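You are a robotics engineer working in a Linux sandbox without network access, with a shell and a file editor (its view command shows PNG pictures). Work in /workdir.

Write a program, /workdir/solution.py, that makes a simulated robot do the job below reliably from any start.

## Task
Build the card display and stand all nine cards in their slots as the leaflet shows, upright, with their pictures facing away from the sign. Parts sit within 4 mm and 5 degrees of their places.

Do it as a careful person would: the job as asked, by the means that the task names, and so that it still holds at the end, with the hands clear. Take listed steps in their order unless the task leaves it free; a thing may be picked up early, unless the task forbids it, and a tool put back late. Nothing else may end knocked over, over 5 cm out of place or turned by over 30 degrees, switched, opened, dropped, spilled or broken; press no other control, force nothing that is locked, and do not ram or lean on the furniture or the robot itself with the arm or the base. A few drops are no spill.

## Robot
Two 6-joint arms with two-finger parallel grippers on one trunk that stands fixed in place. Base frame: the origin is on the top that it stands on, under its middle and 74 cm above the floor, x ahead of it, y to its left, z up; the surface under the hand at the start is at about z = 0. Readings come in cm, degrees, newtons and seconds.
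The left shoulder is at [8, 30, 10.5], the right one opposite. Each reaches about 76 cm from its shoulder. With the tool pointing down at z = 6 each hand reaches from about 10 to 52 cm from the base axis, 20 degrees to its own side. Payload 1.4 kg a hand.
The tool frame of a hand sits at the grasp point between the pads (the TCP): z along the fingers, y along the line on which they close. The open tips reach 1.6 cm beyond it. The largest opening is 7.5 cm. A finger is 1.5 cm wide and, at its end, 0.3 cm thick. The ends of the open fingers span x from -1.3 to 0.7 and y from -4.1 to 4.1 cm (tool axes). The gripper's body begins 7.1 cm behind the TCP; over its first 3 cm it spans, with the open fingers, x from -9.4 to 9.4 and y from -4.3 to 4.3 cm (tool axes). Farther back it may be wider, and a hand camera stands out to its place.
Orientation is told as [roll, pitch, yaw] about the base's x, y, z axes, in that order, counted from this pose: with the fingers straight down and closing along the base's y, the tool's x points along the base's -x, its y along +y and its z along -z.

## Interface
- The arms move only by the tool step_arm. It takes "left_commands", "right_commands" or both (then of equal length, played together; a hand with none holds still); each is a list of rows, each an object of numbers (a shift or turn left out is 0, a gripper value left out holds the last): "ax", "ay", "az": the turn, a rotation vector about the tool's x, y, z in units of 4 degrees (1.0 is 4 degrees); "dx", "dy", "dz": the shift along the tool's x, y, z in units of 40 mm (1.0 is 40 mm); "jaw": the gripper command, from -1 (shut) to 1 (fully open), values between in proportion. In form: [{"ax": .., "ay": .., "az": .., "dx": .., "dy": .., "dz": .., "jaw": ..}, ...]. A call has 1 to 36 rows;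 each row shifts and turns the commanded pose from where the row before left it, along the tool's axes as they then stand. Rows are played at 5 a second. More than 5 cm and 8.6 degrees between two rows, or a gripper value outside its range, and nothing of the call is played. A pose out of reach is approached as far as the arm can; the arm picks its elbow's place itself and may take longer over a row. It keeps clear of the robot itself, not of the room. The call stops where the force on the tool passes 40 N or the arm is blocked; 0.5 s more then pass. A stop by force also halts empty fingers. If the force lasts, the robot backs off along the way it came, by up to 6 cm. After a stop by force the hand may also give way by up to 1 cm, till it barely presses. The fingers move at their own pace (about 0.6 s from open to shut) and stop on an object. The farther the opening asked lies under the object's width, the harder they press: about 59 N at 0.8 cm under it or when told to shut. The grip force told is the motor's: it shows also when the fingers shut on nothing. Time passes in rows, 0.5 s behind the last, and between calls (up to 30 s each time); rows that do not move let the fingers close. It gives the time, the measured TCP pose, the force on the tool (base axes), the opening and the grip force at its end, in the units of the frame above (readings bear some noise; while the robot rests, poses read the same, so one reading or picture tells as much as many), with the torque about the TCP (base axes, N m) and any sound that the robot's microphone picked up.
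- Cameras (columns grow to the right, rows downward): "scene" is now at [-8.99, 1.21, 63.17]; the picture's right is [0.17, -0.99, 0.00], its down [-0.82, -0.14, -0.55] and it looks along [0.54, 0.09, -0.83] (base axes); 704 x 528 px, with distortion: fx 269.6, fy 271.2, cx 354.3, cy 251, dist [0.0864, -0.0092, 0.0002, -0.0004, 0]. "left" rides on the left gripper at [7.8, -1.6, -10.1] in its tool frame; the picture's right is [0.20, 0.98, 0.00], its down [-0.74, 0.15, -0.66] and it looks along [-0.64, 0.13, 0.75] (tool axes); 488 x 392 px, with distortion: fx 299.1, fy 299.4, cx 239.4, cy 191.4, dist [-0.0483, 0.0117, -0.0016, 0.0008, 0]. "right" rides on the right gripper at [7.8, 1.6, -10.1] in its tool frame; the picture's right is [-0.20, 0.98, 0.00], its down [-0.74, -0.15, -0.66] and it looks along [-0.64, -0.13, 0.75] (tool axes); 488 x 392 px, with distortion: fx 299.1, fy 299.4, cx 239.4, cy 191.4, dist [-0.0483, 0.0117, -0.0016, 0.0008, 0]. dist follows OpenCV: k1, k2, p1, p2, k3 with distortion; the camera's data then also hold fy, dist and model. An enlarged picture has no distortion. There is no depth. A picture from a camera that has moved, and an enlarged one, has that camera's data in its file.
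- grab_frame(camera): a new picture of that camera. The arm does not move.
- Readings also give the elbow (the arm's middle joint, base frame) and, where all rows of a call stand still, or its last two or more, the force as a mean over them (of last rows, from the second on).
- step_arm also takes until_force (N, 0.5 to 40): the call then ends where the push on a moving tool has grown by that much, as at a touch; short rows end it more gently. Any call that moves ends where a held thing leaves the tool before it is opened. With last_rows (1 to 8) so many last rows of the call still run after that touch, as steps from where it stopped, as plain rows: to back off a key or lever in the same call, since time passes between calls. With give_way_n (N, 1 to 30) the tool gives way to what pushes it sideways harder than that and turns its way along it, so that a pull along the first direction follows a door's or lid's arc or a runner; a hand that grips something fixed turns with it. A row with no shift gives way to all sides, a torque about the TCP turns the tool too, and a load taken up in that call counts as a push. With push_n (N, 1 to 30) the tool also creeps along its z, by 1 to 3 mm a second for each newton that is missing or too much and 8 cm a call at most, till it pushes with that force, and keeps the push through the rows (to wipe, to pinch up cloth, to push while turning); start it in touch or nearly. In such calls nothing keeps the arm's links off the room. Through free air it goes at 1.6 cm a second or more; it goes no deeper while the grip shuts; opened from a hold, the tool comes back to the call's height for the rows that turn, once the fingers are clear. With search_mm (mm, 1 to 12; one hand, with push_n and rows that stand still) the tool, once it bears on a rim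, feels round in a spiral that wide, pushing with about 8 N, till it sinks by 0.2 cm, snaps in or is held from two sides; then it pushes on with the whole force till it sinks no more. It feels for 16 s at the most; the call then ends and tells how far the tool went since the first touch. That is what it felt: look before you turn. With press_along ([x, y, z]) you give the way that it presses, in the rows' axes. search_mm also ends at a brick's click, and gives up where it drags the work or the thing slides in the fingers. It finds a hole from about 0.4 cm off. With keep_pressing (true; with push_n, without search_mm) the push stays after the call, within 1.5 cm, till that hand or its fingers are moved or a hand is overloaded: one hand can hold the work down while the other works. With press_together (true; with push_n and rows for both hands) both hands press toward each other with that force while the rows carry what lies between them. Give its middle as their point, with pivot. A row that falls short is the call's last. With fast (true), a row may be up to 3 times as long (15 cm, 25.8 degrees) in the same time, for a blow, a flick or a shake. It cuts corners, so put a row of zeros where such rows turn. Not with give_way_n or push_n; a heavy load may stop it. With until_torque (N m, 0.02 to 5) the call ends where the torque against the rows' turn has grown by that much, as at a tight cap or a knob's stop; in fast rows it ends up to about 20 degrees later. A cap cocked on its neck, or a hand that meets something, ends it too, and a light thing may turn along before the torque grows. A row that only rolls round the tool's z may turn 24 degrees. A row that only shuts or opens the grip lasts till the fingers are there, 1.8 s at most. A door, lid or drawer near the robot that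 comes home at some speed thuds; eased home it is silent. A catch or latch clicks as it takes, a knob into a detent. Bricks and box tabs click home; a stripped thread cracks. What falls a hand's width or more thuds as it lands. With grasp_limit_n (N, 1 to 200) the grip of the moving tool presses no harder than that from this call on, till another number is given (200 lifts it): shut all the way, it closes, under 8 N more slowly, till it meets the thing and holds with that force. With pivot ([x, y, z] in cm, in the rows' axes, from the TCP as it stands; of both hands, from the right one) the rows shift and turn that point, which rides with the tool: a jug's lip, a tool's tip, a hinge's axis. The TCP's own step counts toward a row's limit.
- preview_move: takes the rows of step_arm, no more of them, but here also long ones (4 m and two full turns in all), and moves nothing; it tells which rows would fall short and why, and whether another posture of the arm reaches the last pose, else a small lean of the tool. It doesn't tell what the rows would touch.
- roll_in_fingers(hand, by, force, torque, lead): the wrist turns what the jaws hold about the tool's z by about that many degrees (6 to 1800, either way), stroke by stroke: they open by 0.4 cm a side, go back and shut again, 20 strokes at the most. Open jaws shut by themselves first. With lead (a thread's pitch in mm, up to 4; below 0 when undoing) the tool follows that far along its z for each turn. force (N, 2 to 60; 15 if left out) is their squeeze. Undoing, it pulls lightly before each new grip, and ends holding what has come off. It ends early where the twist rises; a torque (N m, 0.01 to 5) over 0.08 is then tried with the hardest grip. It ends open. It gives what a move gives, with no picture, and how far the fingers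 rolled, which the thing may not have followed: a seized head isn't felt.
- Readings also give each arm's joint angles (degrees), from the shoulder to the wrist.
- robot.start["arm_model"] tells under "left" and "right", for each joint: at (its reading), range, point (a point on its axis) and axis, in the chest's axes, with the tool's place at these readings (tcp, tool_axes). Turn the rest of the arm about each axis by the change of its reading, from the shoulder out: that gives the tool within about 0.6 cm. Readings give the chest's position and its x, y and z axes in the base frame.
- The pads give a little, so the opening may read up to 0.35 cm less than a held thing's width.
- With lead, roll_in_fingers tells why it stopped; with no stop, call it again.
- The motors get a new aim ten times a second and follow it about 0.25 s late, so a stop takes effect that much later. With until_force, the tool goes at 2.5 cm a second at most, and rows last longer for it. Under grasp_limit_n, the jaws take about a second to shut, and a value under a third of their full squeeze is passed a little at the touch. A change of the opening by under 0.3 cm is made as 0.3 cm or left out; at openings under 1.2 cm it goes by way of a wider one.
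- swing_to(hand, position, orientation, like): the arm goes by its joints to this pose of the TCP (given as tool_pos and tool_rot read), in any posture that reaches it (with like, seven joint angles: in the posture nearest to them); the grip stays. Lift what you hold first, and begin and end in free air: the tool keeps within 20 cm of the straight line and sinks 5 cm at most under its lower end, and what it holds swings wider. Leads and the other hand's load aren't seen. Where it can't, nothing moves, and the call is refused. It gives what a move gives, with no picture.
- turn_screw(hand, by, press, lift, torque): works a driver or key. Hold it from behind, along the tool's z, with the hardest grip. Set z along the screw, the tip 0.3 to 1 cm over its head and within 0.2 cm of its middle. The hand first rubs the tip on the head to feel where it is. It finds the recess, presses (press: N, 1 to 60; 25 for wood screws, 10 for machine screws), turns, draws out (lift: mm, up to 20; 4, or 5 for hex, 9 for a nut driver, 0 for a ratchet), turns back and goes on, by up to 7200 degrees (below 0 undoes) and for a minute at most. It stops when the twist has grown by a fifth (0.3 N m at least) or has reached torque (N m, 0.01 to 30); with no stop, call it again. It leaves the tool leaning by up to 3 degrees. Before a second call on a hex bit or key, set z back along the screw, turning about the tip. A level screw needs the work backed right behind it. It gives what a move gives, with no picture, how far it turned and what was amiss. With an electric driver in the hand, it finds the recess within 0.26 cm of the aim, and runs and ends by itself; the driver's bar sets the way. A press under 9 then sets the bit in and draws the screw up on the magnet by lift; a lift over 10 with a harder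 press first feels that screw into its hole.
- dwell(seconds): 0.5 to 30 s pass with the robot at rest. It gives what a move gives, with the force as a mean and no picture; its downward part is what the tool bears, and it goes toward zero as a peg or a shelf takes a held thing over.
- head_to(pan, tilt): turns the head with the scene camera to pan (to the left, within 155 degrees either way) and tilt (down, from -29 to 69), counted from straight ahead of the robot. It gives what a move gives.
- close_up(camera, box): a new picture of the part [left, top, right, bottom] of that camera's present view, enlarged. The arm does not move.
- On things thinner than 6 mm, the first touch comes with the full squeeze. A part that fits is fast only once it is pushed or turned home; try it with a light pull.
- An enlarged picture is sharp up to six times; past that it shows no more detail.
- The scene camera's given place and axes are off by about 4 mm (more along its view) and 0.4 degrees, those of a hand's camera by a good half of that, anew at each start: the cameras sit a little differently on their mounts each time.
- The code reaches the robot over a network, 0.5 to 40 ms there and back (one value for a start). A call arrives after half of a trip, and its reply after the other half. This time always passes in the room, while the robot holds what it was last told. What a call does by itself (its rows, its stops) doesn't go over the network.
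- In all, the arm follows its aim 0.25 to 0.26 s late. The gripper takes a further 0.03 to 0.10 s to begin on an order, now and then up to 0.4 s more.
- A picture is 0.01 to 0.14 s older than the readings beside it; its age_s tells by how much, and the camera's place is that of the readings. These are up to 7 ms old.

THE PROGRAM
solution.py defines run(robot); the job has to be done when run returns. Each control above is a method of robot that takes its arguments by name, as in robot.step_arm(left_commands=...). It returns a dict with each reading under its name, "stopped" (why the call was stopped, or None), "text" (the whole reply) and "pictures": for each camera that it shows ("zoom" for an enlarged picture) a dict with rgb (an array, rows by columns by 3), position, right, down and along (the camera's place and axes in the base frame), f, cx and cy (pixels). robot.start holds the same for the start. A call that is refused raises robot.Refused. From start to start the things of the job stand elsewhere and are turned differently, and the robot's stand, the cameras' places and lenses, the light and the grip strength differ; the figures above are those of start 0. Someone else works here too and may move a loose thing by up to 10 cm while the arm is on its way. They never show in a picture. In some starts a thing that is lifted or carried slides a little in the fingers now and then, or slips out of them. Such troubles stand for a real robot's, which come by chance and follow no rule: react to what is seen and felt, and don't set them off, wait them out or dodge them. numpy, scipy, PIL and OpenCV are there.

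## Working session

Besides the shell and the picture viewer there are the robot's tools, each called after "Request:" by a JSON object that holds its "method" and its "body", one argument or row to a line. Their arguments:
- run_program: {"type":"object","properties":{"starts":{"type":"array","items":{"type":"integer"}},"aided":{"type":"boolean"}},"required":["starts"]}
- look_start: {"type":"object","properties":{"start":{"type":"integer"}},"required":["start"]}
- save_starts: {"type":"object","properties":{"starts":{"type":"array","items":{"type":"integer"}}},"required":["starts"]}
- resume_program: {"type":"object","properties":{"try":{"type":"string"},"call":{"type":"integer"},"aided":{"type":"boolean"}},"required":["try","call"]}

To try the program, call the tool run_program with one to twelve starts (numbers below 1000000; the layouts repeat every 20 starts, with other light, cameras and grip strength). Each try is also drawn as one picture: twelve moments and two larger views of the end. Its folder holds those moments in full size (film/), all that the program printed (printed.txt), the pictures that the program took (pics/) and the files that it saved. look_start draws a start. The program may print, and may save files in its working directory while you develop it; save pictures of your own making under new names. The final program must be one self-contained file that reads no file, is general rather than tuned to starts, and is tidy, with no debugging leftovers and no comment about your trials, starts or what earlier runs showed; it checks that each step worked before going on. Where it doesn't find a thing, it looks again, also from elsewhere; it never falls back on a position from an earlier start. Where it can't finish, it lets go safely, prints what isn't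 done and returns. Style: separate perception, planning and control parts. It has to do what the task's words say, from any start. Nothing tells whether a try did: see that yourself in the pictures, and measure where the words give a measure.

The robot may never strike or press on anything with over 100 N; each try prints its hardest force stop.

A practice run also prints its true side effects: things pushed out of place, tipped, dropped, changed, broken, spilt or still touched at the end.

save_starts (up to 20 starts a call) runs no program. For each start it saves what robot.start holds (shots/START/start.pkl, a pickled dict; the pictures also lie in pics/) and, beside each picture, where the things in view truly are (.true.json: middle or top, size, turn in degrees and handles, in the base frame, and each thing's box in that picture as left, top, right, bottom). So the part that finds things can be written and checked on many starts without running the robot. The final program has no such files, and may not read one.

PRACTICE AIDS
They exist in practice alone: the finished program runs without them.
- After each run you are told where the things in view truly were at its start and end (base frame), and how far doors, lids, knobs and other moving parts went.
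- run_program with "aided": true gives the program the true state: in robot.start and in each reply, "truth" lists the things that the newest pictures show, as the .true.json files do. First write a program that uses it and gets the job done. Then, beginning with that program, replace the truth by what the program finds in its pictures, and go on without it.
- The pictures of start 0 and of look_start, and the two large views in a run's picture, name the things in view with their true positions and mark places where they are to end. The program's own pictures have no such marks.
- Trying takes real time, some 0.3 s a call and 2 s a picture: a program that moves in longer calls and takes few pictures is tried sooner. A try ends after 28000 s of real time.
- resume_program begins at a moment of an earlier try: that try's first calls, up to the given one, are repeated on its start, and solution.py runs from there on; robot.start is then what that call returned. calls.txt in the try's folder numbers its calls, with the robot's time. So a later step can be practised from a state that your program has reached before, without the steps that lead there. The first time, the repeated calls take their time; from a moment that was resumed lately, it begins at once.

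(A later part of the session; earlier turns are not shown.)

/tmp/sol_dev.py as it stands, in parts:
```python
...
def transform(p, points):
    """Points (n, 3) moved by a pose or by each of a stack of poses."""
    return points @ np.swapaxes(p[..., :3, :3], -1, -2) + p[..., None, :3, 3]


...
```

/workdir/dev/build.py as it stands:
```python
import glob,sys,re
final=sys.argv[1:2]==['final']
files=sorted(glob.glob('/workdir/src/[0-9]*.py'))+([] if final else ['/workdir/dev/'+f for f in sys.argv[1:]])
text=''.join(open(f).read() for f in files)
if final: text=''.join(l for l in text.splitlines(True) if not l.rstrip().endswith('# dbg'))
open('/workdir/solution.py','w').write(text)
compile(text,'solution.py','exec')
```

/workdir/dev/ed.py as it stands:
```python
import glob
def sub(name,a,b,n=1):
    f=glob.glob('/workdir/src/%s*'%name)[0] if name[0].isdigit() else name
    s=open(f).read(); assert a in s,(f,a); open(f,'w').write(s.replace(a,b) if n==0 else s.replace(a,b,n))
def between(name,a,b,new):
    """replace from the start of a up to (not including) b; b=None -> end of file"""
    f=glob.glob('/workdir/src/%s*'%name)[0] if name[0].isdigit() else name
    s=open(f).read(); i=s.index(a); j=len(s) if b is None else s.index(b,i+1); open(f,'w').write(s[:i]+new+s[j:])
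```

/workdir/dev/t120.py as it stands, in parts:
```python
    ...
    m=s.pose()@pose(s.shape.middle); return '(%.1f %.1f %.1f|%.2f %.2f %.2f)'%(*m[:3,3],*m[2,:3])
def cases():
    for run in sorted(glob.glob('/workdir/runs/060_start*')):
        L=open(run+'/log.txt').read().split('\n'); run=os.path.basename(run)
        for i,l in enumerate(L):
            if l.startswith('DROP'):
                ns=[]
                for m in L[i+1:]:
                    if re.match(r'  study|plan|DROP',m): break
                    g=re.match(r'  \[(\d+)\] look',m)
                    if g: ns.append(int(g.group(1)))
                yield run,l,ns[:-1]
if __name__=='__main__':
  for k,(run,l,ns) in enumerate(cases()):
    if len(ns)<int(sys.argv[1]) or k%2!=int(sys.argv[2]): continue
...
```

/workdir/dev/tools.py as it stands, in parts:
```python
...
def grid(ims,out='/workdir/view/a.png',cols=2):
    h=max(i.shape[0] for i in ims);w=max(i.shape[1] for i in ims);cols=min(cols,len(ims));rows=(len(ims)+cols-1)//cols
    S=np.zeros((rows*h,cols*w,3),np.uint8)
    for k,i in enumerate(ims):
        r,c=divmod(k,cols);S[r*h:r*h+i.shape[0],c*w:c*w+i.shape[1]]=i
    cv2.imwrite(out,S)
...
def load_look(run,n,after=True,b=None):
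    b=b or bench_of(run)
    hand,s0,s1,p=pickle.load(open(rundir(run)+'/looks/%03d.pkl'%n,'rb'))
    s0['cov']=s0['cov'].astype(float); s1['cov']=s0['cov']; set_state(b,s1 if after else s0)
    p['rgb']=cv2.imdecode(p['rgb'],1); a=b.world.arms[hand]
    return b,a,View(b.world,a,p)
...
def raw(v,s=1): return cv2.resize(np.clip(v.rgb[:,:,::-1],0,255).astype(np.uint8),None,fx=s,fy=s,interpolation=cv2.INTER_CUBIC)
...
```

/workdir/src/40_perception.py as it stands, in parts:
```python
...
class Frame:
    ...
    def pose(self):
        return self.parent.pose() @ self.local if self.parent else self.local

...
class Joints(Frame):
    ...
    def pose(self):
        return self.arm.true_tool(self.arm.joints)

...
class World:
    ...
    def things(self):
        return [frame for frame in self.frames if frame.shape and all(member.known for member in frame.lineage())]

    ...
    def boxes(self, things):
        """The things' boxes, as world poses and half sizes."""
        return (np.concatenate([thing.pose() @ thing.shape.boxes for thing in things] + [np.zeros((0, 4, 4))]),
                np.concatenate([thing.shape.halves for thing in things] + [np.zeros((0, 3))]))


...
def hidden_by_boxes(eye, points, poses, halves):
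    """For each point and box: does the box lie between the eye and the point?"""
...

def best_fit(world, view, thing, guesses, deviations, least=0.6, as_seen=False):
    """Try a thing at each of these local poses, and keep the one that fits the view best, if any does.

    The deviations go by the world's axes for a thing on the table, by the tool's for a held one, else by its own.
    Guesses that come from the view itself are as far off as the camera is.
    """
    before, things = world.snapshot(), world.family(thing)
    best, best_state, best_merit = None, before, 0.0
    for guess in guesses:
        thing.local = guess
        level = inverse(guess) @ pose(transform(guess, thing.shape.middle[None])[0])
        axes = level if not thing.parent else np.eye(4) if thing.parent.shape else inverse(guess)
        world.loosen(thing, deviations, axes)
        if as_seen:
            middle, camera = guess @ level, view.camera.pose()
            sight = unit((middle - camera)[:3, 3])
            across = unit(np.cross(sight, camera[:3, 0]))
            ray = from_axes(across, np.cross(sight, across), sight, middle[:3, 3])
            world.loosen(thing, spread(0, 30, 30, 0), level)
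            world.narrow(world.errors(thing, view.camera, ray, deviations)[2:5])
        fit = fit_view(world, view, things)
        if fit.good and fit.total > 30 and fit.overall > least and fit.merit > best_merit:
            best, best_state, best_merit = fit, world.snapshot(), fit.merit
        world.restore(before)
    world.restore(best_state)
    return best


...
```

```bash
cd /workdir; grep -E "^DROP|TROUBLE|^found|^plan|sits|reseat|doubtful" runs/068_start119/log.txt | cut -c1-150 | sed -n 7,40p; for s in 114 115 116; do echo == $s; tac runs/068_start$s/log.txt | sed '/^DROP/q' | tac | grep -E "^DROP|TROUBLE|^found|^plan|raked|study" | cut -c1-130 | head -12; done
```

```text
DROP shelf 0.74 [ 55.15 -24.96  12.03] [ 0.26 -0.    0.97]
TROUBLE Stopped dropped shelf
found shelf [ 52.28 -21.5    2.04] [ 0.    0.38 -0.92] 0.0 was [ 55.3  -24.83  11.52] 1.0
doubtful shelf 0.0
plan front shelf -6.38 [('right', array([-3.5 ,  0.  , -0.65]), array([-0.41,  0.  ,  0.91])), ('left', array([-10. ,   0. ,   0.8]), array([0.98, 0. 
plan front shelf -6.38 [('right', array([-3.5 ,  0.  , -0.65]), array([-0.41,  0.  ,  0.91])), ('left', array([-10. ,   0. ,   0.8]), array([ 1.,  0.,
  sits front shelf 0.89 [-0.09 -0.04  0.  ] [-0.16  0.06 -0.04]
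plan middle shelf -2.69 [('right', array([-3.5 ,  0.  ,  1.95]), array([ 0.74,  0.  , -0.67]))]
TROUBLE Stopped the right arm was stopped: stopped in row 4 (right hand): the held thing left the tool; the commanded pose is now the measured one
found shelf [ 68.79 -32.1    0.32] [ 0.   -0.02  1.  ] 0.0 was [ 69.37 -28.82   5.37] 0.8941115143552291
plan middle shelf -3.01 [('right', array([-7.  ,  0.  ,  2.25]), array([ 0.67,  0.  , -0.74]))]
  sits middle shelf 0.98 [-0.02  0.03  0.  ] [-0.1   0.11 -0.05]
plan back shelf -inf []
plan back shelf -1.82 [('right', array([-7.  ,  0.  ,  2.25]), array([ 0.67,  0.  , -0.74]))]
DROP shelf 0.75 [ 49.35 -16.02  18.13] [ 0.   -0.01  1.  ]
TROUBLE Stopped dropped shelf
found shelf [ 42.06 -15.58   8.13] [-0.06 -0.02  1.  ] 0.0 was [ 49.39 -16.06  17.32] 0.7409638554216867
plan back shelf -1.87 [('right', array([-7.  ,  0.  ,  2.25]), array([ 0.1 ,  0.  , -0.99]))]
  sits back shelf 0.94 [0.02 0.02 0.  ] [-0.28  0.47 -0.05]
plan right post -0.81 [('right', array([ 0. ,  0. , 17.5]), array([ 0.59,  0.  , -0.81]))]
plan right post -0.89 [('right', array([ 0. ,  0. , 17.5]), array([ 0.59,  0.  , -0.81]))]
TROUBLE Astray the post is not where it should be
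plan right post -0.86 [('right', array([ 0.,  0., 15.]), array([-0.67, -0.  , -0.74]))]
plan left post -0.81 [('right', array([ 0.,  0., 15.]), array([ 0.59,  0.  , -0.81]))]
  sits left post 0.88 [-0.02 -0.01  0.09] [ 0.34 -0.09 -0.  ]
  sits right post 0.89 [ 0.04 -0.01  0.03] [0.31 0.16 0.  ]
plan sign -4.00 [('right', array([3. , 0. , 3.7]), array([-0.74, -0.  , -0.67])), ('left', array([-3. ,  0. ,  2.2]), array([-0.41,  0.  ,  0.91])), (
DROP sign 0.22 [ 59.5  -16.28  16.39] [-0.11 -0.21  0.97]
TROUBLE Stopped dropped sign
found sign [ 59.82 -17.72   2.19] [ 0.03 -0.99 -0.11] 0.0 was [ 59.84 -15.77  14.74] 0.7295865322219897
plan sign -4.36 [('right', array([ 3.  , -1.2 ,  2.25]), array([-0.74,  0.67,  0.  ])), ('left', array([-3. ,  0. ,  2.2]), array([0.41, 0.  , 0.91]))
  sits sign 0.62 [-0.   -0.07  0.  ] [ 0.32 -0.06 -0.39]
  sits left side 0.80 [-0.01  0.04  0.  ] [ 0.28 -0.06 -0.15]
  sits right side 1.00 [0.01 0.05 0.  ] [ 0.31 -0.05  0.02]
== 114
DROP shelf 0.35 [ 63.54 -23.5   13.74] [-0. -0.  1.]
TROUBLE Stopped dropped shelf
  study shelf [53.74 45.11]
  study shelf [221.75 153.86]
  study shelf [300.04 208.54]
found shelf [ 64.05 -25.11   0.31] [ 0. -0.  1.] 0.0 was [ 63.6  -23.54  12.99] 0.9258439333542533
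plan back shelf -inf []
plan back shelf -inf []
TROUBLE Trouble there is no way to bring the back shelf
plan back shelf -inf []
TROUBLE Trouble there is no way to bring the back shelf
plan back shelf -inf []
== 115
DROP sign 0.25 [ 62.08 -14.54  26.56] [-0.48  0.08  0.88]
TROUBLE Stopped dropped sign
  study sign [57.58 54.04]
  study sign [134.9   92.51]
  study sign [195.99 149.52]
found sign [ 69.13 -11.32   2.18] [ 0.   -1.   -0.03] 0.0 was [ 63.34 -14.07  25.43] 0.8108393527212597
plan sign -inf []
TROUBLE Trouble there is no way to bring the sign
plan sign -inf []
TROUBLE Trouble there is no way to bring the sign
plan sign -inf []
TROUBLE Trouble there is no way to bring the sign
== 116
DROP sign 0.42 [ 56.09 -16.    18.06] [-0.14 -0.51  0.85]
TROUBLE Stopped dropped sign
  study sign [9.22 7.04]
  study sign [13.28  8.39]
  study sign [27.97 20.18]
found sign [ 54.39 -13.66  -0.19] [0.01 0.03 1.  ] 0.0 was [ 56.02 -14.71  16.46] 0.0
  study sign [16.96 11.56]
  study sign [20.26 12.91]
  study sign [28.08 17.78]
found sign [ 53.03 -16.38  -0.01] [-0.01  0.1   0.99] 0.0 was [ 56.02 -14.71  16.46] 0.0
```

```bash
cd /workdir/dev; python3 - <<'E'
from ed import *
sub('40','''def best_fit(''','''def is_double(world, view, part):
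    """Whether a part is thought to be just where a view shows another of its kind."""
    eye = view.camera.pose()[:3, 3]
    beyond = eye + 3 * (transform(part.pose(), part.shape.spots[:, :3]) - eye)
    return any(hidden_by_boxes(eye, beyond, *world.boxes([other])).any(1).mean() > 0.7
               for other in world.things() if other.name == part.name and other is not part)


def best_fit(''')
sub('40','''        if fit.good and fit.total > 30 and fit.overall > least and fit.merit > best_merit:
''','''        better = fit.good and fit.total > 30 and fit.overall > least and fit.merit > best_merit
        if better and not (as_seen and is_double(world, view, thing)):
''')
E
sed -i 's/060_start\*/%s_start*/; s/def cases():/def cases(r):/; s/glob.glob(\x27\/workdir\/runs\/%s_start\*\x27)/glob.glob(\x27\/workdir\/runs\/%s_start*\x27%r)/; s/enumerate(cases())/enumerate(cases(sys.argv[3]))/; s/yield run,l,ns\[:-1\]/yield run,l,(ns[:-1] or ns)/' t120.py
grep -n -A12 "DROP shelf 0.75" ../runs/068_start119/log.txt | cut -c1-140; tac ../runs/068_start116/log.txt | sed '/^DROP/q' | tac | grep -E "look|found" | cut -c1-24 | head -30 | tr '\n' ' '
cat > t124.py <<'E'
from tools import *
run=sys.argv[1]; ims=[]
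for n in map(int,sys.argv[2:]):
    b,a,v=load_look(run,n); ims.append(raw(v,0.9))
grid(ims,cols=3)
E
```

```text
420:DROP shelf 0.75 [ 49.35 -16.02  18.13] [ 0.   -0.01  1.  ]
421-TROUBLE Stopped dropped shelf
422-  closed 0.0 of 3.6
423-  [511] look right z1.0 base 537/0.87 sign 48/1.00
424-  [513] look left z1.0 base 409/0.88 white tray 304/0.58 sign 52/0.99
425-  [515] look right z1.0 base 222/0.88 white tray 272/0.73 shelf 147/0.13X sign 26/0.88
426-  study shelf [-17.24   6.99]
427-  [517] look right z1.0 base 336/0.90 white tray 182/0.72 shelf 215/0.18X
428-  study shelf [-32.93  17.34]
429-  tracked shelf 0.21 0.11 -> 0.74 0.53 [-0.46 -1.94 -1.41]
430-  [519] look right z1.0 base 320/0.87 white tray 45/0.70 shelf 166/0.74
431-  study shelf [56.32 43.09]
432-found shelf [ 42.06 -15.58   8.13] [-0.06 -0.02  1.  ] 0.0 was [ 49.39 -16.06  17.32] 0.7409638554216867
  [725] look right z1.0    [727] look left z1.0 b   [729] look right z1.0    [731] look left z1.0 b   [733] look right z1.0    [736] look left z1.0 b   [739] look right z1.0    [741] look right z1.0    [743] look right z1.0  found sign [ 54.39 -13.6   [746] look right z1.0    [749] look right z1.0    [751] look right z1.0    [753] look right z1.0  found sign [ 53.03 -16.3   [755] look right z1.0    [757] look left z1.0 b   [759] look right z1.0    [761] look left z1.0 b   [763] look right z1.0    [765] look left z1.0 b   [767] look right z1.0    [769] look left z1.0 b   [771] look left z1.0 b   [773] look right z1.0    [775] look left z1.0 b   [777] look right z1.0    [779] look right z1.0    [781] look left z1.0 b   [784] look right z1.0  
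```

```bash
cd /workdir; ls; wc -l dev/src/* 2>/dev/null || wc -l src/*
```

```text
dev
pics
runs
shots
solution.py
solution_065_final.py
src
src_033
src_043
src_046
src_048
src_050
src_059
src_061
src_062
src_064
src_065
start0
view
    22 src/00_head.py
    70 src/10_geometry.py
   322 src/20_kit.py
   134 src/30_kinematics.py
   840 src/40_perception.py
   561 src/50_planning.py
   162 src/55_sliding.py
   208 src/60_control.py
   324 src/70_task.py
   378 src/75_hands.py
   221 src/80_job.py
  3242 total
```

```bash
cd /workdir; diff -r src_065 src
```

```text
diff -r src_065/00_head.py src/00_head.py
20c20
< from scipy.optimize import linear_sum_assignment
---
> from scipy.optimize import linear_sum_assignment, linprog
diff -r src_065/20_kit.py src/20_kit.py
31a32
>         self.word_gaps = []      # on each lettered face: points in the gap between the words
206,207c207,210
<     for y in (-0.6, 0.6):
<         shape.patch((-10, y, 4.5), (10, y, 4.5), 12)
---
>     for side in (-1, 1):
>         shape.patch((-10, 0.6 * side, 4.5), (10, 0.6 * side, 4.5), 12)
>         shape.word_gaps.append(np.array([(-side * x, 1.1 * side, z) for x in (2.3, 2.45, 2.6)
>                                          for z in np.linspace(1.8, 2.7, 7)]))
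diff -r src_065/40_perception.py src/40_perception.py
685a686,693
> def is_double(world, view, part):
>     """Whether a part is thought to be just where a view shows another of its kind."""
>     eye = view.camera.pose()[:3, 3]
>     beyond = eye + 3 * (transform(part.pose(), part.shape.spots[:, :3]) - eye)
>     return any(hidden_by_boxes(eye, beyond, *world.boxes([other])).any(1).mean() > 0.7
>                for other in world.things() if other.name == part.name and other is not part)
> 
> 
707c715,716
<         if fit.good and fit.total > 30 and fit.overall > least and fit.merit > best_merit:
---
>         better = fit.good and fit.total > 30 and fit.overall > least and fit.merit > best_merit
>         if better and not (as_seen and is_double(world, view, thing)):
739a749,759
> def lettering_evidence(view, part):
>     """Above zero if a view shows the gap between a part's words on the side of its middle where it belongs."""
>     to_camera = inverse(view.camera.pose()) @ part.pose()
>     for gap in part.shape.word_gaps:
>         pixels = view.project(transform(to_camera, np.array([gap, gap * (-1, 1, 1)])))
>         if unit(inverse(to_camera)[:3, 3] - gap[0])[1] * np.sign(gap[0, 1]) > 0.3 and view.shows(pixels).all():
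>             blank, lettered = view.colours(pixels)[..., 1].mean(1)
>             return (lettered - blank) / (lettered + blank + 10)
>     return 0.0
> 
> 
746c766
<         merits.append(fit.total * (fit.overall - 0.25))
---
>         merits.append(fit.total * (fit.overall - 0.25) + 100 * fit.good * lettering_evidence(view, part))
751,752c771,781
< def floor_under(world, part, where):
<     """The height of the table, tray or base that most of a part at this pose lies over."""
---
> HIGHEST_PROP = 5.2
> FALLEN = spread(3.0, 2.5, 0.6, 0.35)
> PROPPED = np.array([8 * DEG, 0, 0, 0, 0.3, 0.3])      # one picture leaves it open how far a propped part has rolled
> 
> 
> def floors_under(world, part, where):
>     """Points of the table, and of the low things on it, that lie under a part at this pose."""
>     skin, sky = transform(where, part.shape.skin), 99999 * Z
>     grid = np.meshgrid(*(np.arange(skin[:, k].min(), skin[:, k].max(), 0.25) for k in (0, 1)), 0.0)
>     points = np.stack(grid, -1).reshape(-1, 3)
>     points = points[hidden_by_boxes(sky, points, where @ part.shape.boxes, np.abs(part.shape.halves - 0.25)).any(1)]
755,757c784,804
<     points = transform(where, part.shape.skin)
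<     over = hidden_by_boxes(99999 * Z, points * (1, 1, 0), poses[tops < 2.7], halves[tops < 2.7])
<     return np.percentile((over * tops[tops < 2.7]).max(1, initial=0), 60)
---
>     low = tops < HIGHEST_PROP
>     points[:, 2] = (hidden_by_boxes(sky, points, poses[low], halves[low]) * tops[low]).max(1, initial=0)
>     return points
> 
> 
> def resting_poses(world, part, seen, eye):
>     """How a part that looks as if at this level pose may truly lie: flat on what is under it, or propped up on it."""
>     skin, middle = transform(seen, part.shape.skin), transform(seen, part.shape.middle[None])[0] * (1, 1, 0)
>     bottom, top = middle + skin[:, 2].min() * Z, middle + skin[:, 2].max() * Z
> 
>     def lying(height, slopes):
>         move = pose(middle + height * Z, np.cross(np.r_[slopes, 0], Z)) @ pose(-bottom)
>         change = transform(move, top[None])[0] - top
>         return shifted(move @ seen, change[2] * (eye - top) / (eye - top)[2] - change)
> 
>     flat = propped = lying(np.percentile(floors_under(world, part, seen)[:, 2], 60), (0, 0))
>     for _ in range(2):
>         x, y, z = (floors_under(world, part, propped) - transform(propped, part.shape.middle[None]) * (1, 1, 0)).T
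>         lowest_plane = linprog(Z, -np.c_[x, y, np.ones(len(z))], -z, bounds=[(-0.6, 0.6), (-0.6, 0.6), (0, None)]).x
>         propped = lying(lowest_plane[2], lowest_plane[:2])
>     return [flat, propped] if np.abs(transform(propped - flat, part.shape.skin)).max() > 0.3 else [flat]
762,766c809,811
<     last, shape, guesses = part.pose(), part.shape, []
<     for _, guess in outline_search(world, view, part, shifted(shape.rests, 0.5 * Z), near, 14):
<         to_eye = (view.camera.pose() - guess)[:3, 3]
<         if abs(guess[2, 0]) > 0.5 or guess[:3, 0] @ last[:3, 0] > 0:      # a sign rolls; it does not turn end for end
<             guesses.append(shifted(guess, (floor_under(world, part, guess) - 0.5) * to_eye / to_eye[2]))
---
>     last, shape, eye = part.pose(), part.shape, view.camera.pose()[:3, 3]
>     outlines = [seen for _, seen in outline_search(world, view, part, shifted(shape.rests, 0.5 * Z), near, 14)
>                 if abs(seen[2, 0]) > 0.5 or seen[:3, 0] @ last[:3, 0] > 0]      # a sign rolls, but keeps its heading
768,769c813,815
<     guesses = [home for home, _ in homes] + [guess @ twin for guess in guesses[:6] for twin in shape.twins]
<     fit = refit(world, view, part, guesses, spread(2.0, 2.5, 0.6, 0.3))
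---
>     guesses = [where @ twin for seen in outlines[:6] for where in resting_poses(world, part, seen, eye)
>                for twin in shape.twins]
>     fit = refit(world, view, part, [home for home, _ in homes] + guesses, FALLEN)
771a818,819
>         if shape.long_axis is X and np.abs(part.pose()[2, :3]).max() < np.cos(5 * DEG):
>             world.loosen(part, PROPPED, pose(shape.middle))
diff -r src_065/70_task.py src/70_task.py
284c284,285
<                     if self.matches.get(thing, 0) > SEEN:
---
>                     thing.known = self.matches.get(thing, 0) > SEEN
>                     if thing.known:
```

```bash
cd /workdir; cat src/70_task.py; cat dev/t120.py
```

```text
# ======================================================================================
# The task
# ======================================================================================

RAISED = np.array([0.0, -15.0, 80.0, 40.0, 90.0, 0.0])       # well above everything on the table
PARKED = RAISED - (25, 0, 0, 0, 0, 0)
TALLEST = 27.0
NUDGED = spread(0, 2.0, 0.9, 0)
SEATED = spread(1.0, 0.4, 0.06, 0.25)                                    # doubts about a part in its place
SLIPPED = np.array([1.2 * DEG, 7 * DEG, 1.2 * DEG, 0.8, 0.08, 0.8])      # doubts about a held part that does not fit
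UNSEEN = np.array([3 * DEG, 1.2 * DEG, 0.6 * DEG, 0.1, 0.06, 0.3])       # how a card may have moved in its slot
SWAY = np.array([1.3 * DEG, 0, 0, 0, 0, 0])                              # how the posts may lean in their sockets
EXAMINED = np.array([0.5 * DEG, 1 * DEG, 1.5 * DEG, 0.12, 0.1, 0.15])    # how exactly a placed part is measured
SEEN = 0.5                # this share of its edges shows that a thing is there
AS_PACKED = 8 * np.eye(len(CARD_PAINTS))      # about as much evidence as one picture gives
SCAN_POINTS = sorted(itertools.product((45, 65, 25), (-12, -42, 18)), key=lambda p: abs(p[0] - 45) + abs(p[1] + 12))


class Bench:
    """The things on the table, and the looking that keeps them known."""

    def __init__(self, robot):
        self.world = world = World(robot.start)
        self.driver = Driver(robot, world)
        self.left, self.right = world.arms["left"], world.arms["right"]
        self.random = np.random.default_rng(0)
        self.base, self.white_tray, self.green_tray, self.leaflet = self.fixtures = [
            world.add(name, None, np.eye(4), np.zeros(6), shape)
            for name, shape in (("base", base_shape()), ("white tray", white_tray_shape()),
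                                ("green tray", green_tray_shape()), ("leaflet", leaflet_shape()))]
        for root in self.fixtures:
            root.known = False
        held, lying = spread(0.5, 0.4, 0.04, 0.02), spread(0.05, 0.5, 0.15, 0.02)
        self.sides = [world.add("side", self.white_tray, pose((*place, TRAY_FLOOR)), held, side_shape())
                      for place in SIDE_HOLDERS]
        self.posts = [world.add("post", self.white_tray, pose((*place, TRAY_FLOOR)), held, post_shape())
                      for place in POST_HOLDERS]
        self.cards = [world.add(paint + " card", self.white_tray, pose((*place, CARD_HOLDER_FLOOR)), held,
                                card_shape(paint)) for place, paint in zip(CARD_HOLDERS, CARD_PAINTS)]
        for parts, depth in ((self.sides, HOLDER_TOP - TRAY_FLOOR), (self.posts, POST_HOLDER_TOP - TRAY_FLOOR),
                             (self.cards, HOLDER_TOP - CARD_HOLDER_FLOOR)):
            for part in parts:
                part.depth = depth
        self.shelves = [world.add("shelf", self.green_tray, pose((0, y, TRAY_FLOOR)), lying, shelf_shape())
                        for y in SHELF_PLACES]
        self.sign = world.add("sign", self.green_tray, pose((0, SIGN_PLACE, TRAY_FLOOR)), lying, sign_shape())
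        self.matches = {}       # for each thing, the share of its edges that was found when it was last in view
        self.disturbed = False  # whether a thing in plain view has been missing
        self.colours = AS_PACKED.copy()     # the evidence for each card having each paint
        self.blank = world.snapshot()

    def other(self, arm):
        return self.left if arm is self.right else self.right

    def go(self, arm, posture, opening=None):
        """Take the arm to a posture, round everything; the other arm makes way if it has to."""
        self.make_way(arm, posture[None], opening)
        if not self.travel(arm, posture, opening, 150):
            if not self.other(arm).held():
                self.park(self.other(arm))
            if not self.travel(arm, posture, opening, 700):
                raise Trouble(f"the {arm.hand} arm finds no way")

    def travel(self, arm, posture, opening, tries):
        """Go by a wide way or else, slowly, by a narrow one. Tells whether there was one."""
        for gap, most_tries, speed in ((WIDE_GAP, 60, 1.0), (NARROW_GAP, tries, 0.6)):
            router = Router(Room(self.world, arm), max(arm.opening, opening or 0), gap, self.random)
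            way = router.route(arm.joints, posture, most_tries)
            if way is not None:
                if gap<2 or len(way)>4: say('    way',gap,len(way))  # dbg
                self.driver.follow(arm, way[1:], speed * (0.7 if arm.held() else 1.0), opening)
                return True
        return False

    def make_way(self, arm, postures, opening=None):
        alone, together = (Room(self.world, arm, other_arm=both).gaps(postures, opening or arm.opening, arm.load())
                           for both in (False, True))
        if np.any(together < np.minimum(alone, 1.5) - 0.01) and not self.other(arm).held():
            self.park(self.other(arm))

    def park(self, arm):
        if np.abs(arm.joints - PARKED).max() > 3:
            if not self.travel(arm, PARKED, None, 700):
                raise Trouble(f"the {arm.hand} arm finds no way out")
            self.driver.anchor(arm)

    def look(self, arm, box=None):
        """Take a picture, and fit all that is known to it."""
        view = View(self.world, arm, self.driver.picture(arm, box))
        world, shaky = self.world, [thing for thing in self.world.things() if self.world.shaky(thing)]
        fits = {root: track(world, view, root, [thing for thing in world.family(root) if thing not in shaky],
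                            SLIPPED if root.parent else NUDGED)
                for root in world.roots() if root is not self.leaflet}
        for root, fit in fits.items():
            self.matches.update(fit.matches)
            self.disturbed |= fit.total > 100 and fit.overall < 0.3
        for thing in shaky:
            fit = fits[thing.parent].good and best_fit(world, view, thing, [thing.local], np.zeros(6), 0.65)
            if fit:
                fits[thing] = fit
                self.matches.update(fit.matches)
        return view, fits

    def look_from(self, side, arm, target, distances=(32, 55), ceiling=TALLEST):
        """Take a picture of a point from high up, as nearly from this side as can be."""
        options = viewpoints(Room(self.world, arm), target, distances, self.random, 40, ceiling)
        if not len(options):
            return None
        back = unit((arm.true_tool(options) @ arm.camera.local)[:, :3, 3] - target)
        self.go(arm, options[np.argmax(back @ side - 0.002 * np.linalg.norm((options - arm.joints) * LEVERS, axis=1)
                                       + self.random.uniform(0, 0.15, len(options)))])
        return self.look(arm)[0]

    def survey(self):
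        """Raise the arms, forget all, and find the base, the trays and the leaflet from high above."""
        for arm in self.world.arms.values():
            self.go(arm, RAISED)
            self.driver.anchor(arm)
        self.world.restore(self.blank)
        self.disturbed, self.colours = False, AS_PACKED.copy()
        for root in self.fixtures:
            root.known = False
        for arm in (self.right, self.left, self.right):
            for point in SCAN_POINTS:
                view = self.look_from(Z, arm, np.r_[point, 2.0])
                for root in self.fixtures:
                    if view and not root.known and (root is self.base or self.base.known):
                        locate(self.world, view, root)
                if all(root.known for root in self.fixtures):
                    for root in self.fixtures[:3]:
                        self.double_check(root)
                    return self.measure_leaflet()
            self.park(arm)
        raise Trouble("not found: " + ", ".join(root.name for root in self.fixtures if not root.known))

    def double_check(self, thing):
        """Locate a thing once more, with all of it in view; in a glimpse, one of its parts may be taken for another."""
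        for arm in (self.right, self.left, self.right):
            view = self.look_from(Z, arm, thing.pose()[:3, 3])
            before, first = self.world.snapshot(), thing.pose()
            fit = view and locate(self.world, view, thing)
            shift, turn = size_of(inverse(first) @ thing.pose())
            say('check',thing.name,fit and np.array([fit.total,fit.overall,fit.weakest,fit.merit]),'%.1f %.1f'%(shift,turn/DEG))  # dbg
            self.world.restore(before)
            if shift > 3.0 or turn > 10 * DEG:
                raise Trouble(f"the {thing.name} is not where it seemed to be")
            if fit:
                return

    def measure_leaflet(self):
        """Locate the leaflet with its whole face in view; from the side, one of its panels may be taken for another."""
        best = 25
        for arm in (self.right, self.left, self.right):
            face = self.leaflet.pose() @ self.leaflet.shape.boxes[0]
            view = self.look_from(-face[:3, 1], arm, face[:3, 3])
            before = self.world.snapshot()
            was = flat_row(self.leaflet.local)/[1,1,DEG]  # dbg
            fit = view and locate(self.world, view, self.leaflet)
            say('leaflet',was,flat_row(self.leaflet.local)/[1,1,DEG],fit and (fit.total,fit.overall,fit.merit))  # dbg
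            if fit and fit.merit > best:
                best = fit.merit
            else:
                self.world.restore(before)
            if best > 55:
                return

    def look_for(self, arm, point, matter, distances, things=None, ceiling=0.0):
        """Go where a picture tells most about what matters, and take it."""
        options = viewpoints(Room(self.world, arm), point, distances, self.random, 14, ceiling)
        gains = [gain_of_view(self.world, arm, option, things or self.world.things(), matter)
                 - 0.002 * np.linalg.norm((option - arm.joints) * LEVERS) for option in options]
        if gains:
            self.go(arm, options[np.argmax(gains)])
            return self.look(arm)[0]
        return None

    def calibrate(self, arm, thing, ceiling):
        """Take the picture of a thing that tells most about the errors of the arm's readings."""
        every = np.eye(len(self.world.covariance))
        matter = np.vstack([every[arm.zeros.unknowns] / 0.05,
                            every[arm.mount.unknowns] / spread(0.03, 0.03, 0.03, 0.03)[:, None],
                            every[arm.camera.unknowns] / spread(0.03, 0.03, 0.02, 0.02)[:, None]])
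        self.matches.pop(self.white_tray, None)
        view = self.look_for(arm, thing.pose()[:3, 3], matter, (18, 50), ceiling=ceiling)
        if self.matches.get(self.white_tray, 0) > SEEN:
            self.colours += [paint_evidence(self.world, view, card, CARD_PAINTS) for card in self.cards]

    def name_cards(self):
        """Share out the paints among the cards as the pictures of the tray have shown them."""
        for card, number in zip(self.cards, linear_sum_assignment(-self.colours)[1]):
            if card.shape.paint != CARD_PAINTS[number]: say('!! renamed',card.name,CARD_PAINTS[number])  # dbg
            card.name, card.shape = f"{CARD_PAINTS[number]} card", card_shape(CARD_PAINTS[number])

    def measure(self, matter, things, details, observers, most=4, fresh=False):
        """Take pictures until the errors that matter (a function that gives their rows) are each known to within one.

        The details are sets of points that are worth enlarging. Only the observers may move for a better view;
        for a fresh look they must.
        """
        used = set()
        for _ in range(most):
            rows = matter()
            say('    doubt %.2f'%self.world.doubt_of(rows))  # dbg
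            if self.world.doubt_of(rows) < 1 and not fresh:
                return True
            stands = [(arm, arm.joints, 0.0) for arm in self.world.arms.values() if not fresh]
            for arm in observers:
                stands += [(arm, posture, 0.25 + 0.002 * np.linalg.norm((posture - arm.joints) * LEVERS)) for posture in
                           viewpoints(Room(self.world, arm), np.vstack(details).mean(0), (16, 42), self.random, 8)]
            options = [(gain_of_view(self.world, arm, posture, things, rows, points) - cost, arm, posture, number)
                       for arm, posture, cost in stands for number, points in enumerate(details)
                       if (arm, number) not in used or cost]
            gain, arm, posture, number = max(options, key=lambda option: option[0], default=(0, None, None, 0))
            if arm is None or (gain < 0.08 and not fresh):
                break
            fresh = False
            if np.abs(posture - arm.joints).max() > 0.1:
                self.go(arm, posture)
                used = {each for each in used if each[0] is not arm}
            used.add((arm, number))
            self.look(arm, Sight(arm, details[number]).box)
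        return self.world.doubt_of(matter()) < 1

    def free_arms(self, point):
        """The arms that hold nothing, the nearer first."""
        return sorted((arm for arm in self.world.arms.values() if not arm.held()),
                      key=lambda arm: np.linalg.norm(arm.chain.foot - point))

    def look_at(self, thing, distances):
        """Take a picture that tells well where a thing is."""
        middle = transform(thing.pose(), thing.shape.skin).mean(0)
        rows = np.eye(len(self.world.covariance))[thing.unknowns] / spread(0.2, 0.2, 0.03, 0.03)[:, None]
        self.matches.pop(thing, None)
        for arm in self.free_arms(middle):
            view = self.look_for(arm, middle, rows, distances, [thing], 8.0)
            if view:
                return view
        return None

    def sees(self, thing, guesses, deviations):
        """Whether new pictures show a thing where it is thought to be, or at a guess."""
        for _ in range(2):
            view = self.look_at(thing, (22, 50))
            if view and (len(guesses) or self.matches.get(thing, 0) < SEEN):
                fit = best_fit(self.world, view, thing, [thing.local, *guesses], deviations)
                self.matches[thing] = fit.matches.get(thing, 0) if fit else 0
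            if self.matches.get(thing, 0) > SEEN:
                return True
        return False

    def confirm(self, thing, guesses=(), deviations=NUDGED):
        if not self.sees(thing, guesses, deviations):
            self.find(thing)

    def study(self, part):
        """Measure a part that has been found anew, and tell by its details which way round it is."""
        merits = np.zeros(len(part.shape.twins))
        for _ in range(3):
            view = self.look_at(part, (18, 38))
            merits += twin_merits(self.world, view, part) if view else 0
            say('  study',part.name,merits)  # dbg
        if merits.argmax():
            self.world.relabel(part, part.shape.twins[merits.argmax()])
            self.look_at(part, (18, 38))

    def find(self, thing):
        """Search for a thing that is not where it was, and for what it stood on."""
        last, root = thing.pose()[:3, 3], thing.lineage()[-1]
        self.matches.pop(thing, None)
        closely = [(last[:2], (26, 38), 14.0)] if thing.shape.weight and root is thing else []
        for point, *how in ([(last[:2],)] + closely) * 3 + [(point,) for point in SCAN_POINTS]:
            for arm in self.free_arms(np.r_[point, 0]):
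                view = self.look_from(Z, arm, np.r_[point, 2.0], *how)
                if view and root in self.fixtures and self.matches.get(root, 0) < SEEN:
                    fit = locate(self.world, view, root)
                    self.matches.update(fit.matches if fit else {})
                if self.matches.get(thing, 0) > SEEN:
                    return
                if view and thing not in self.fixtures and locate_part(self.world, view, thing, point):
                    self.study(thing)
                    say('found',thing.name,thing.pose()[:3,3],thing.pose()[2,:3],thing.depth,'was',last,self.matches.get(thing))  # dbg
                    thing.known = self.matches.get(thing, 0) > SEEN
                    if thing.known:
                        return
        raise Trouble(f"the {thing.name} is not to be found")

    def find_fallen(self, part):
        """Find a part that has slipped out of the fingers; it may have dropped straight into what was under it."""
        last = part.pose()
        for holder, local, depth in part.homes:
            if holder and np.linalg.norm((holder.pose() @ local - last)[:2, 3]) < 3.0:
                self.world.attach(part, holder, local, SEATED)
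                part.known, part.depth = True, depth
                if self.sees(part, (), 2 * UNSEEN):
                    say('found in holder',part.name,self.matches[part])  # dbg
                    return
        self.world.attach(part, None, last, np.zeros(6))
        part.known = False
        self.find(part)

    def examine(self, parts):
        """Measure afresh how these parts stand on the base."""
        middles = [part.pose() @ pose(part.shape.middle) for part in parts]
        for part in parts:
            self.world.loosen(part, UNSEEN * (1 if part in self.cards else 0.4))
            self.matches.pop(part, None)
        if self.sign in parts:
            for part in self.posts + [self.sign]:
                self.world.loosen(part, SWAY, pose((SOCKET_FLOOR - part.local[2, 3]) * Z))

        def errors():
            return np.vstack([self.world.errors(part, self.base, middle, EXAMINED)
                              for part, middle in zip(parts, middles)])

        points = np.vstack([transform(part.pose(), part.shape.skin) for part in parts])
        for _ in range(2):
            self.measure(errors, self.world.family(self.base), [points], self.free_arms(points.mean(0)), fresh=True)
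            if all(self.matches.get(part, 0) > SEEN for part in parts):
                return
        for part in parts:
            if self.matches.get(part, 0) < SEEN:
                self.confirm(part, [part.local], 2 * UNSEEN)
from tools import *
import re
sol_dev.say=lambda *a:None
def show(s):
    m=s.pose()@pose(s.shape.middle); return '(%.1f %.1f %.1f|%.2f %.2f %.2f)'%(*m[:3,3],*m[2,:3])
def cases(r):
    for run in sorted(glob.glob('/workdir/runs/%s_start*'%r)):
        L=open(run+'/log.txt').read().split('\n'); run=os.path.basename(run)
        for i,l in enumerate(L):
            if l.startswith('DROP'):
                ns=[]
                for m in L[i+1:]:
                    if re.match(r'  study|plan|DROP',m): break
                    g=re.match(r'  \[(\d+)\] look',m)
                    if g: ns.append(int(g.group(1)))
                yield run,l,(ns[:-1] or ns)
if __name__=='__main__':
  for k,(run,l,ns) in enumerate(cases(sys.argv[3])):
    if len(ns)<int(sys.argv[1]) or k%2!=int(sys.argv[2]): continue
    out=[]
    for n in ns[:7]:
        b,a,v=load_look(run,n,after=False); w=b.world
        P=[f for f in w.frames if f.shape and not f.known]
        if not P: out.append('known'); continue
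        s=P[0]; b.driver.picture=lambda *x,**k:pickle_pic
        hand,s0,s1,pickle_pic=pickle.load(open(rundir(run)+'/looks/%03d.pkl'%n,'rb')); pickle_pic['rgb']=cv2.imdecode(pickle_pic['rgb'],1)
        v,_=sol_dev._look(b,a)
        fit=locate_part(w,v,s,s.pose()[:2,3])
        out.append('%d/%.2f%s'%(fit.total,fit.overall,show(s)) if fit else '-')
    print(run[4:],l[:15],len(ns),' '.join(out),flush=True)
```

```bash
cd /workdir/dev; python3 build.py x_common.py x_a.py; (timeout 550 python3 t120.py 3 0 068 > /tmp/p0.txt 2>&1 &) ; timeout 550 python3 t120.py 3 1 068 > /tmp/p1.txt 2>&1; sleep 15; cat /tmp/p0.txt /tmp/p1.txt | cut -c1-330
```

```text
start116 DROP sign 0.42  6 - - - - - 82/0.77(54.3 -13.6 2.0|0.01 0.03 1.00)
start117 DROP shelf 0.71 3 - - 93/0.98(53.1 -21.3 1.0|0.01 0.20 -0.98)
```

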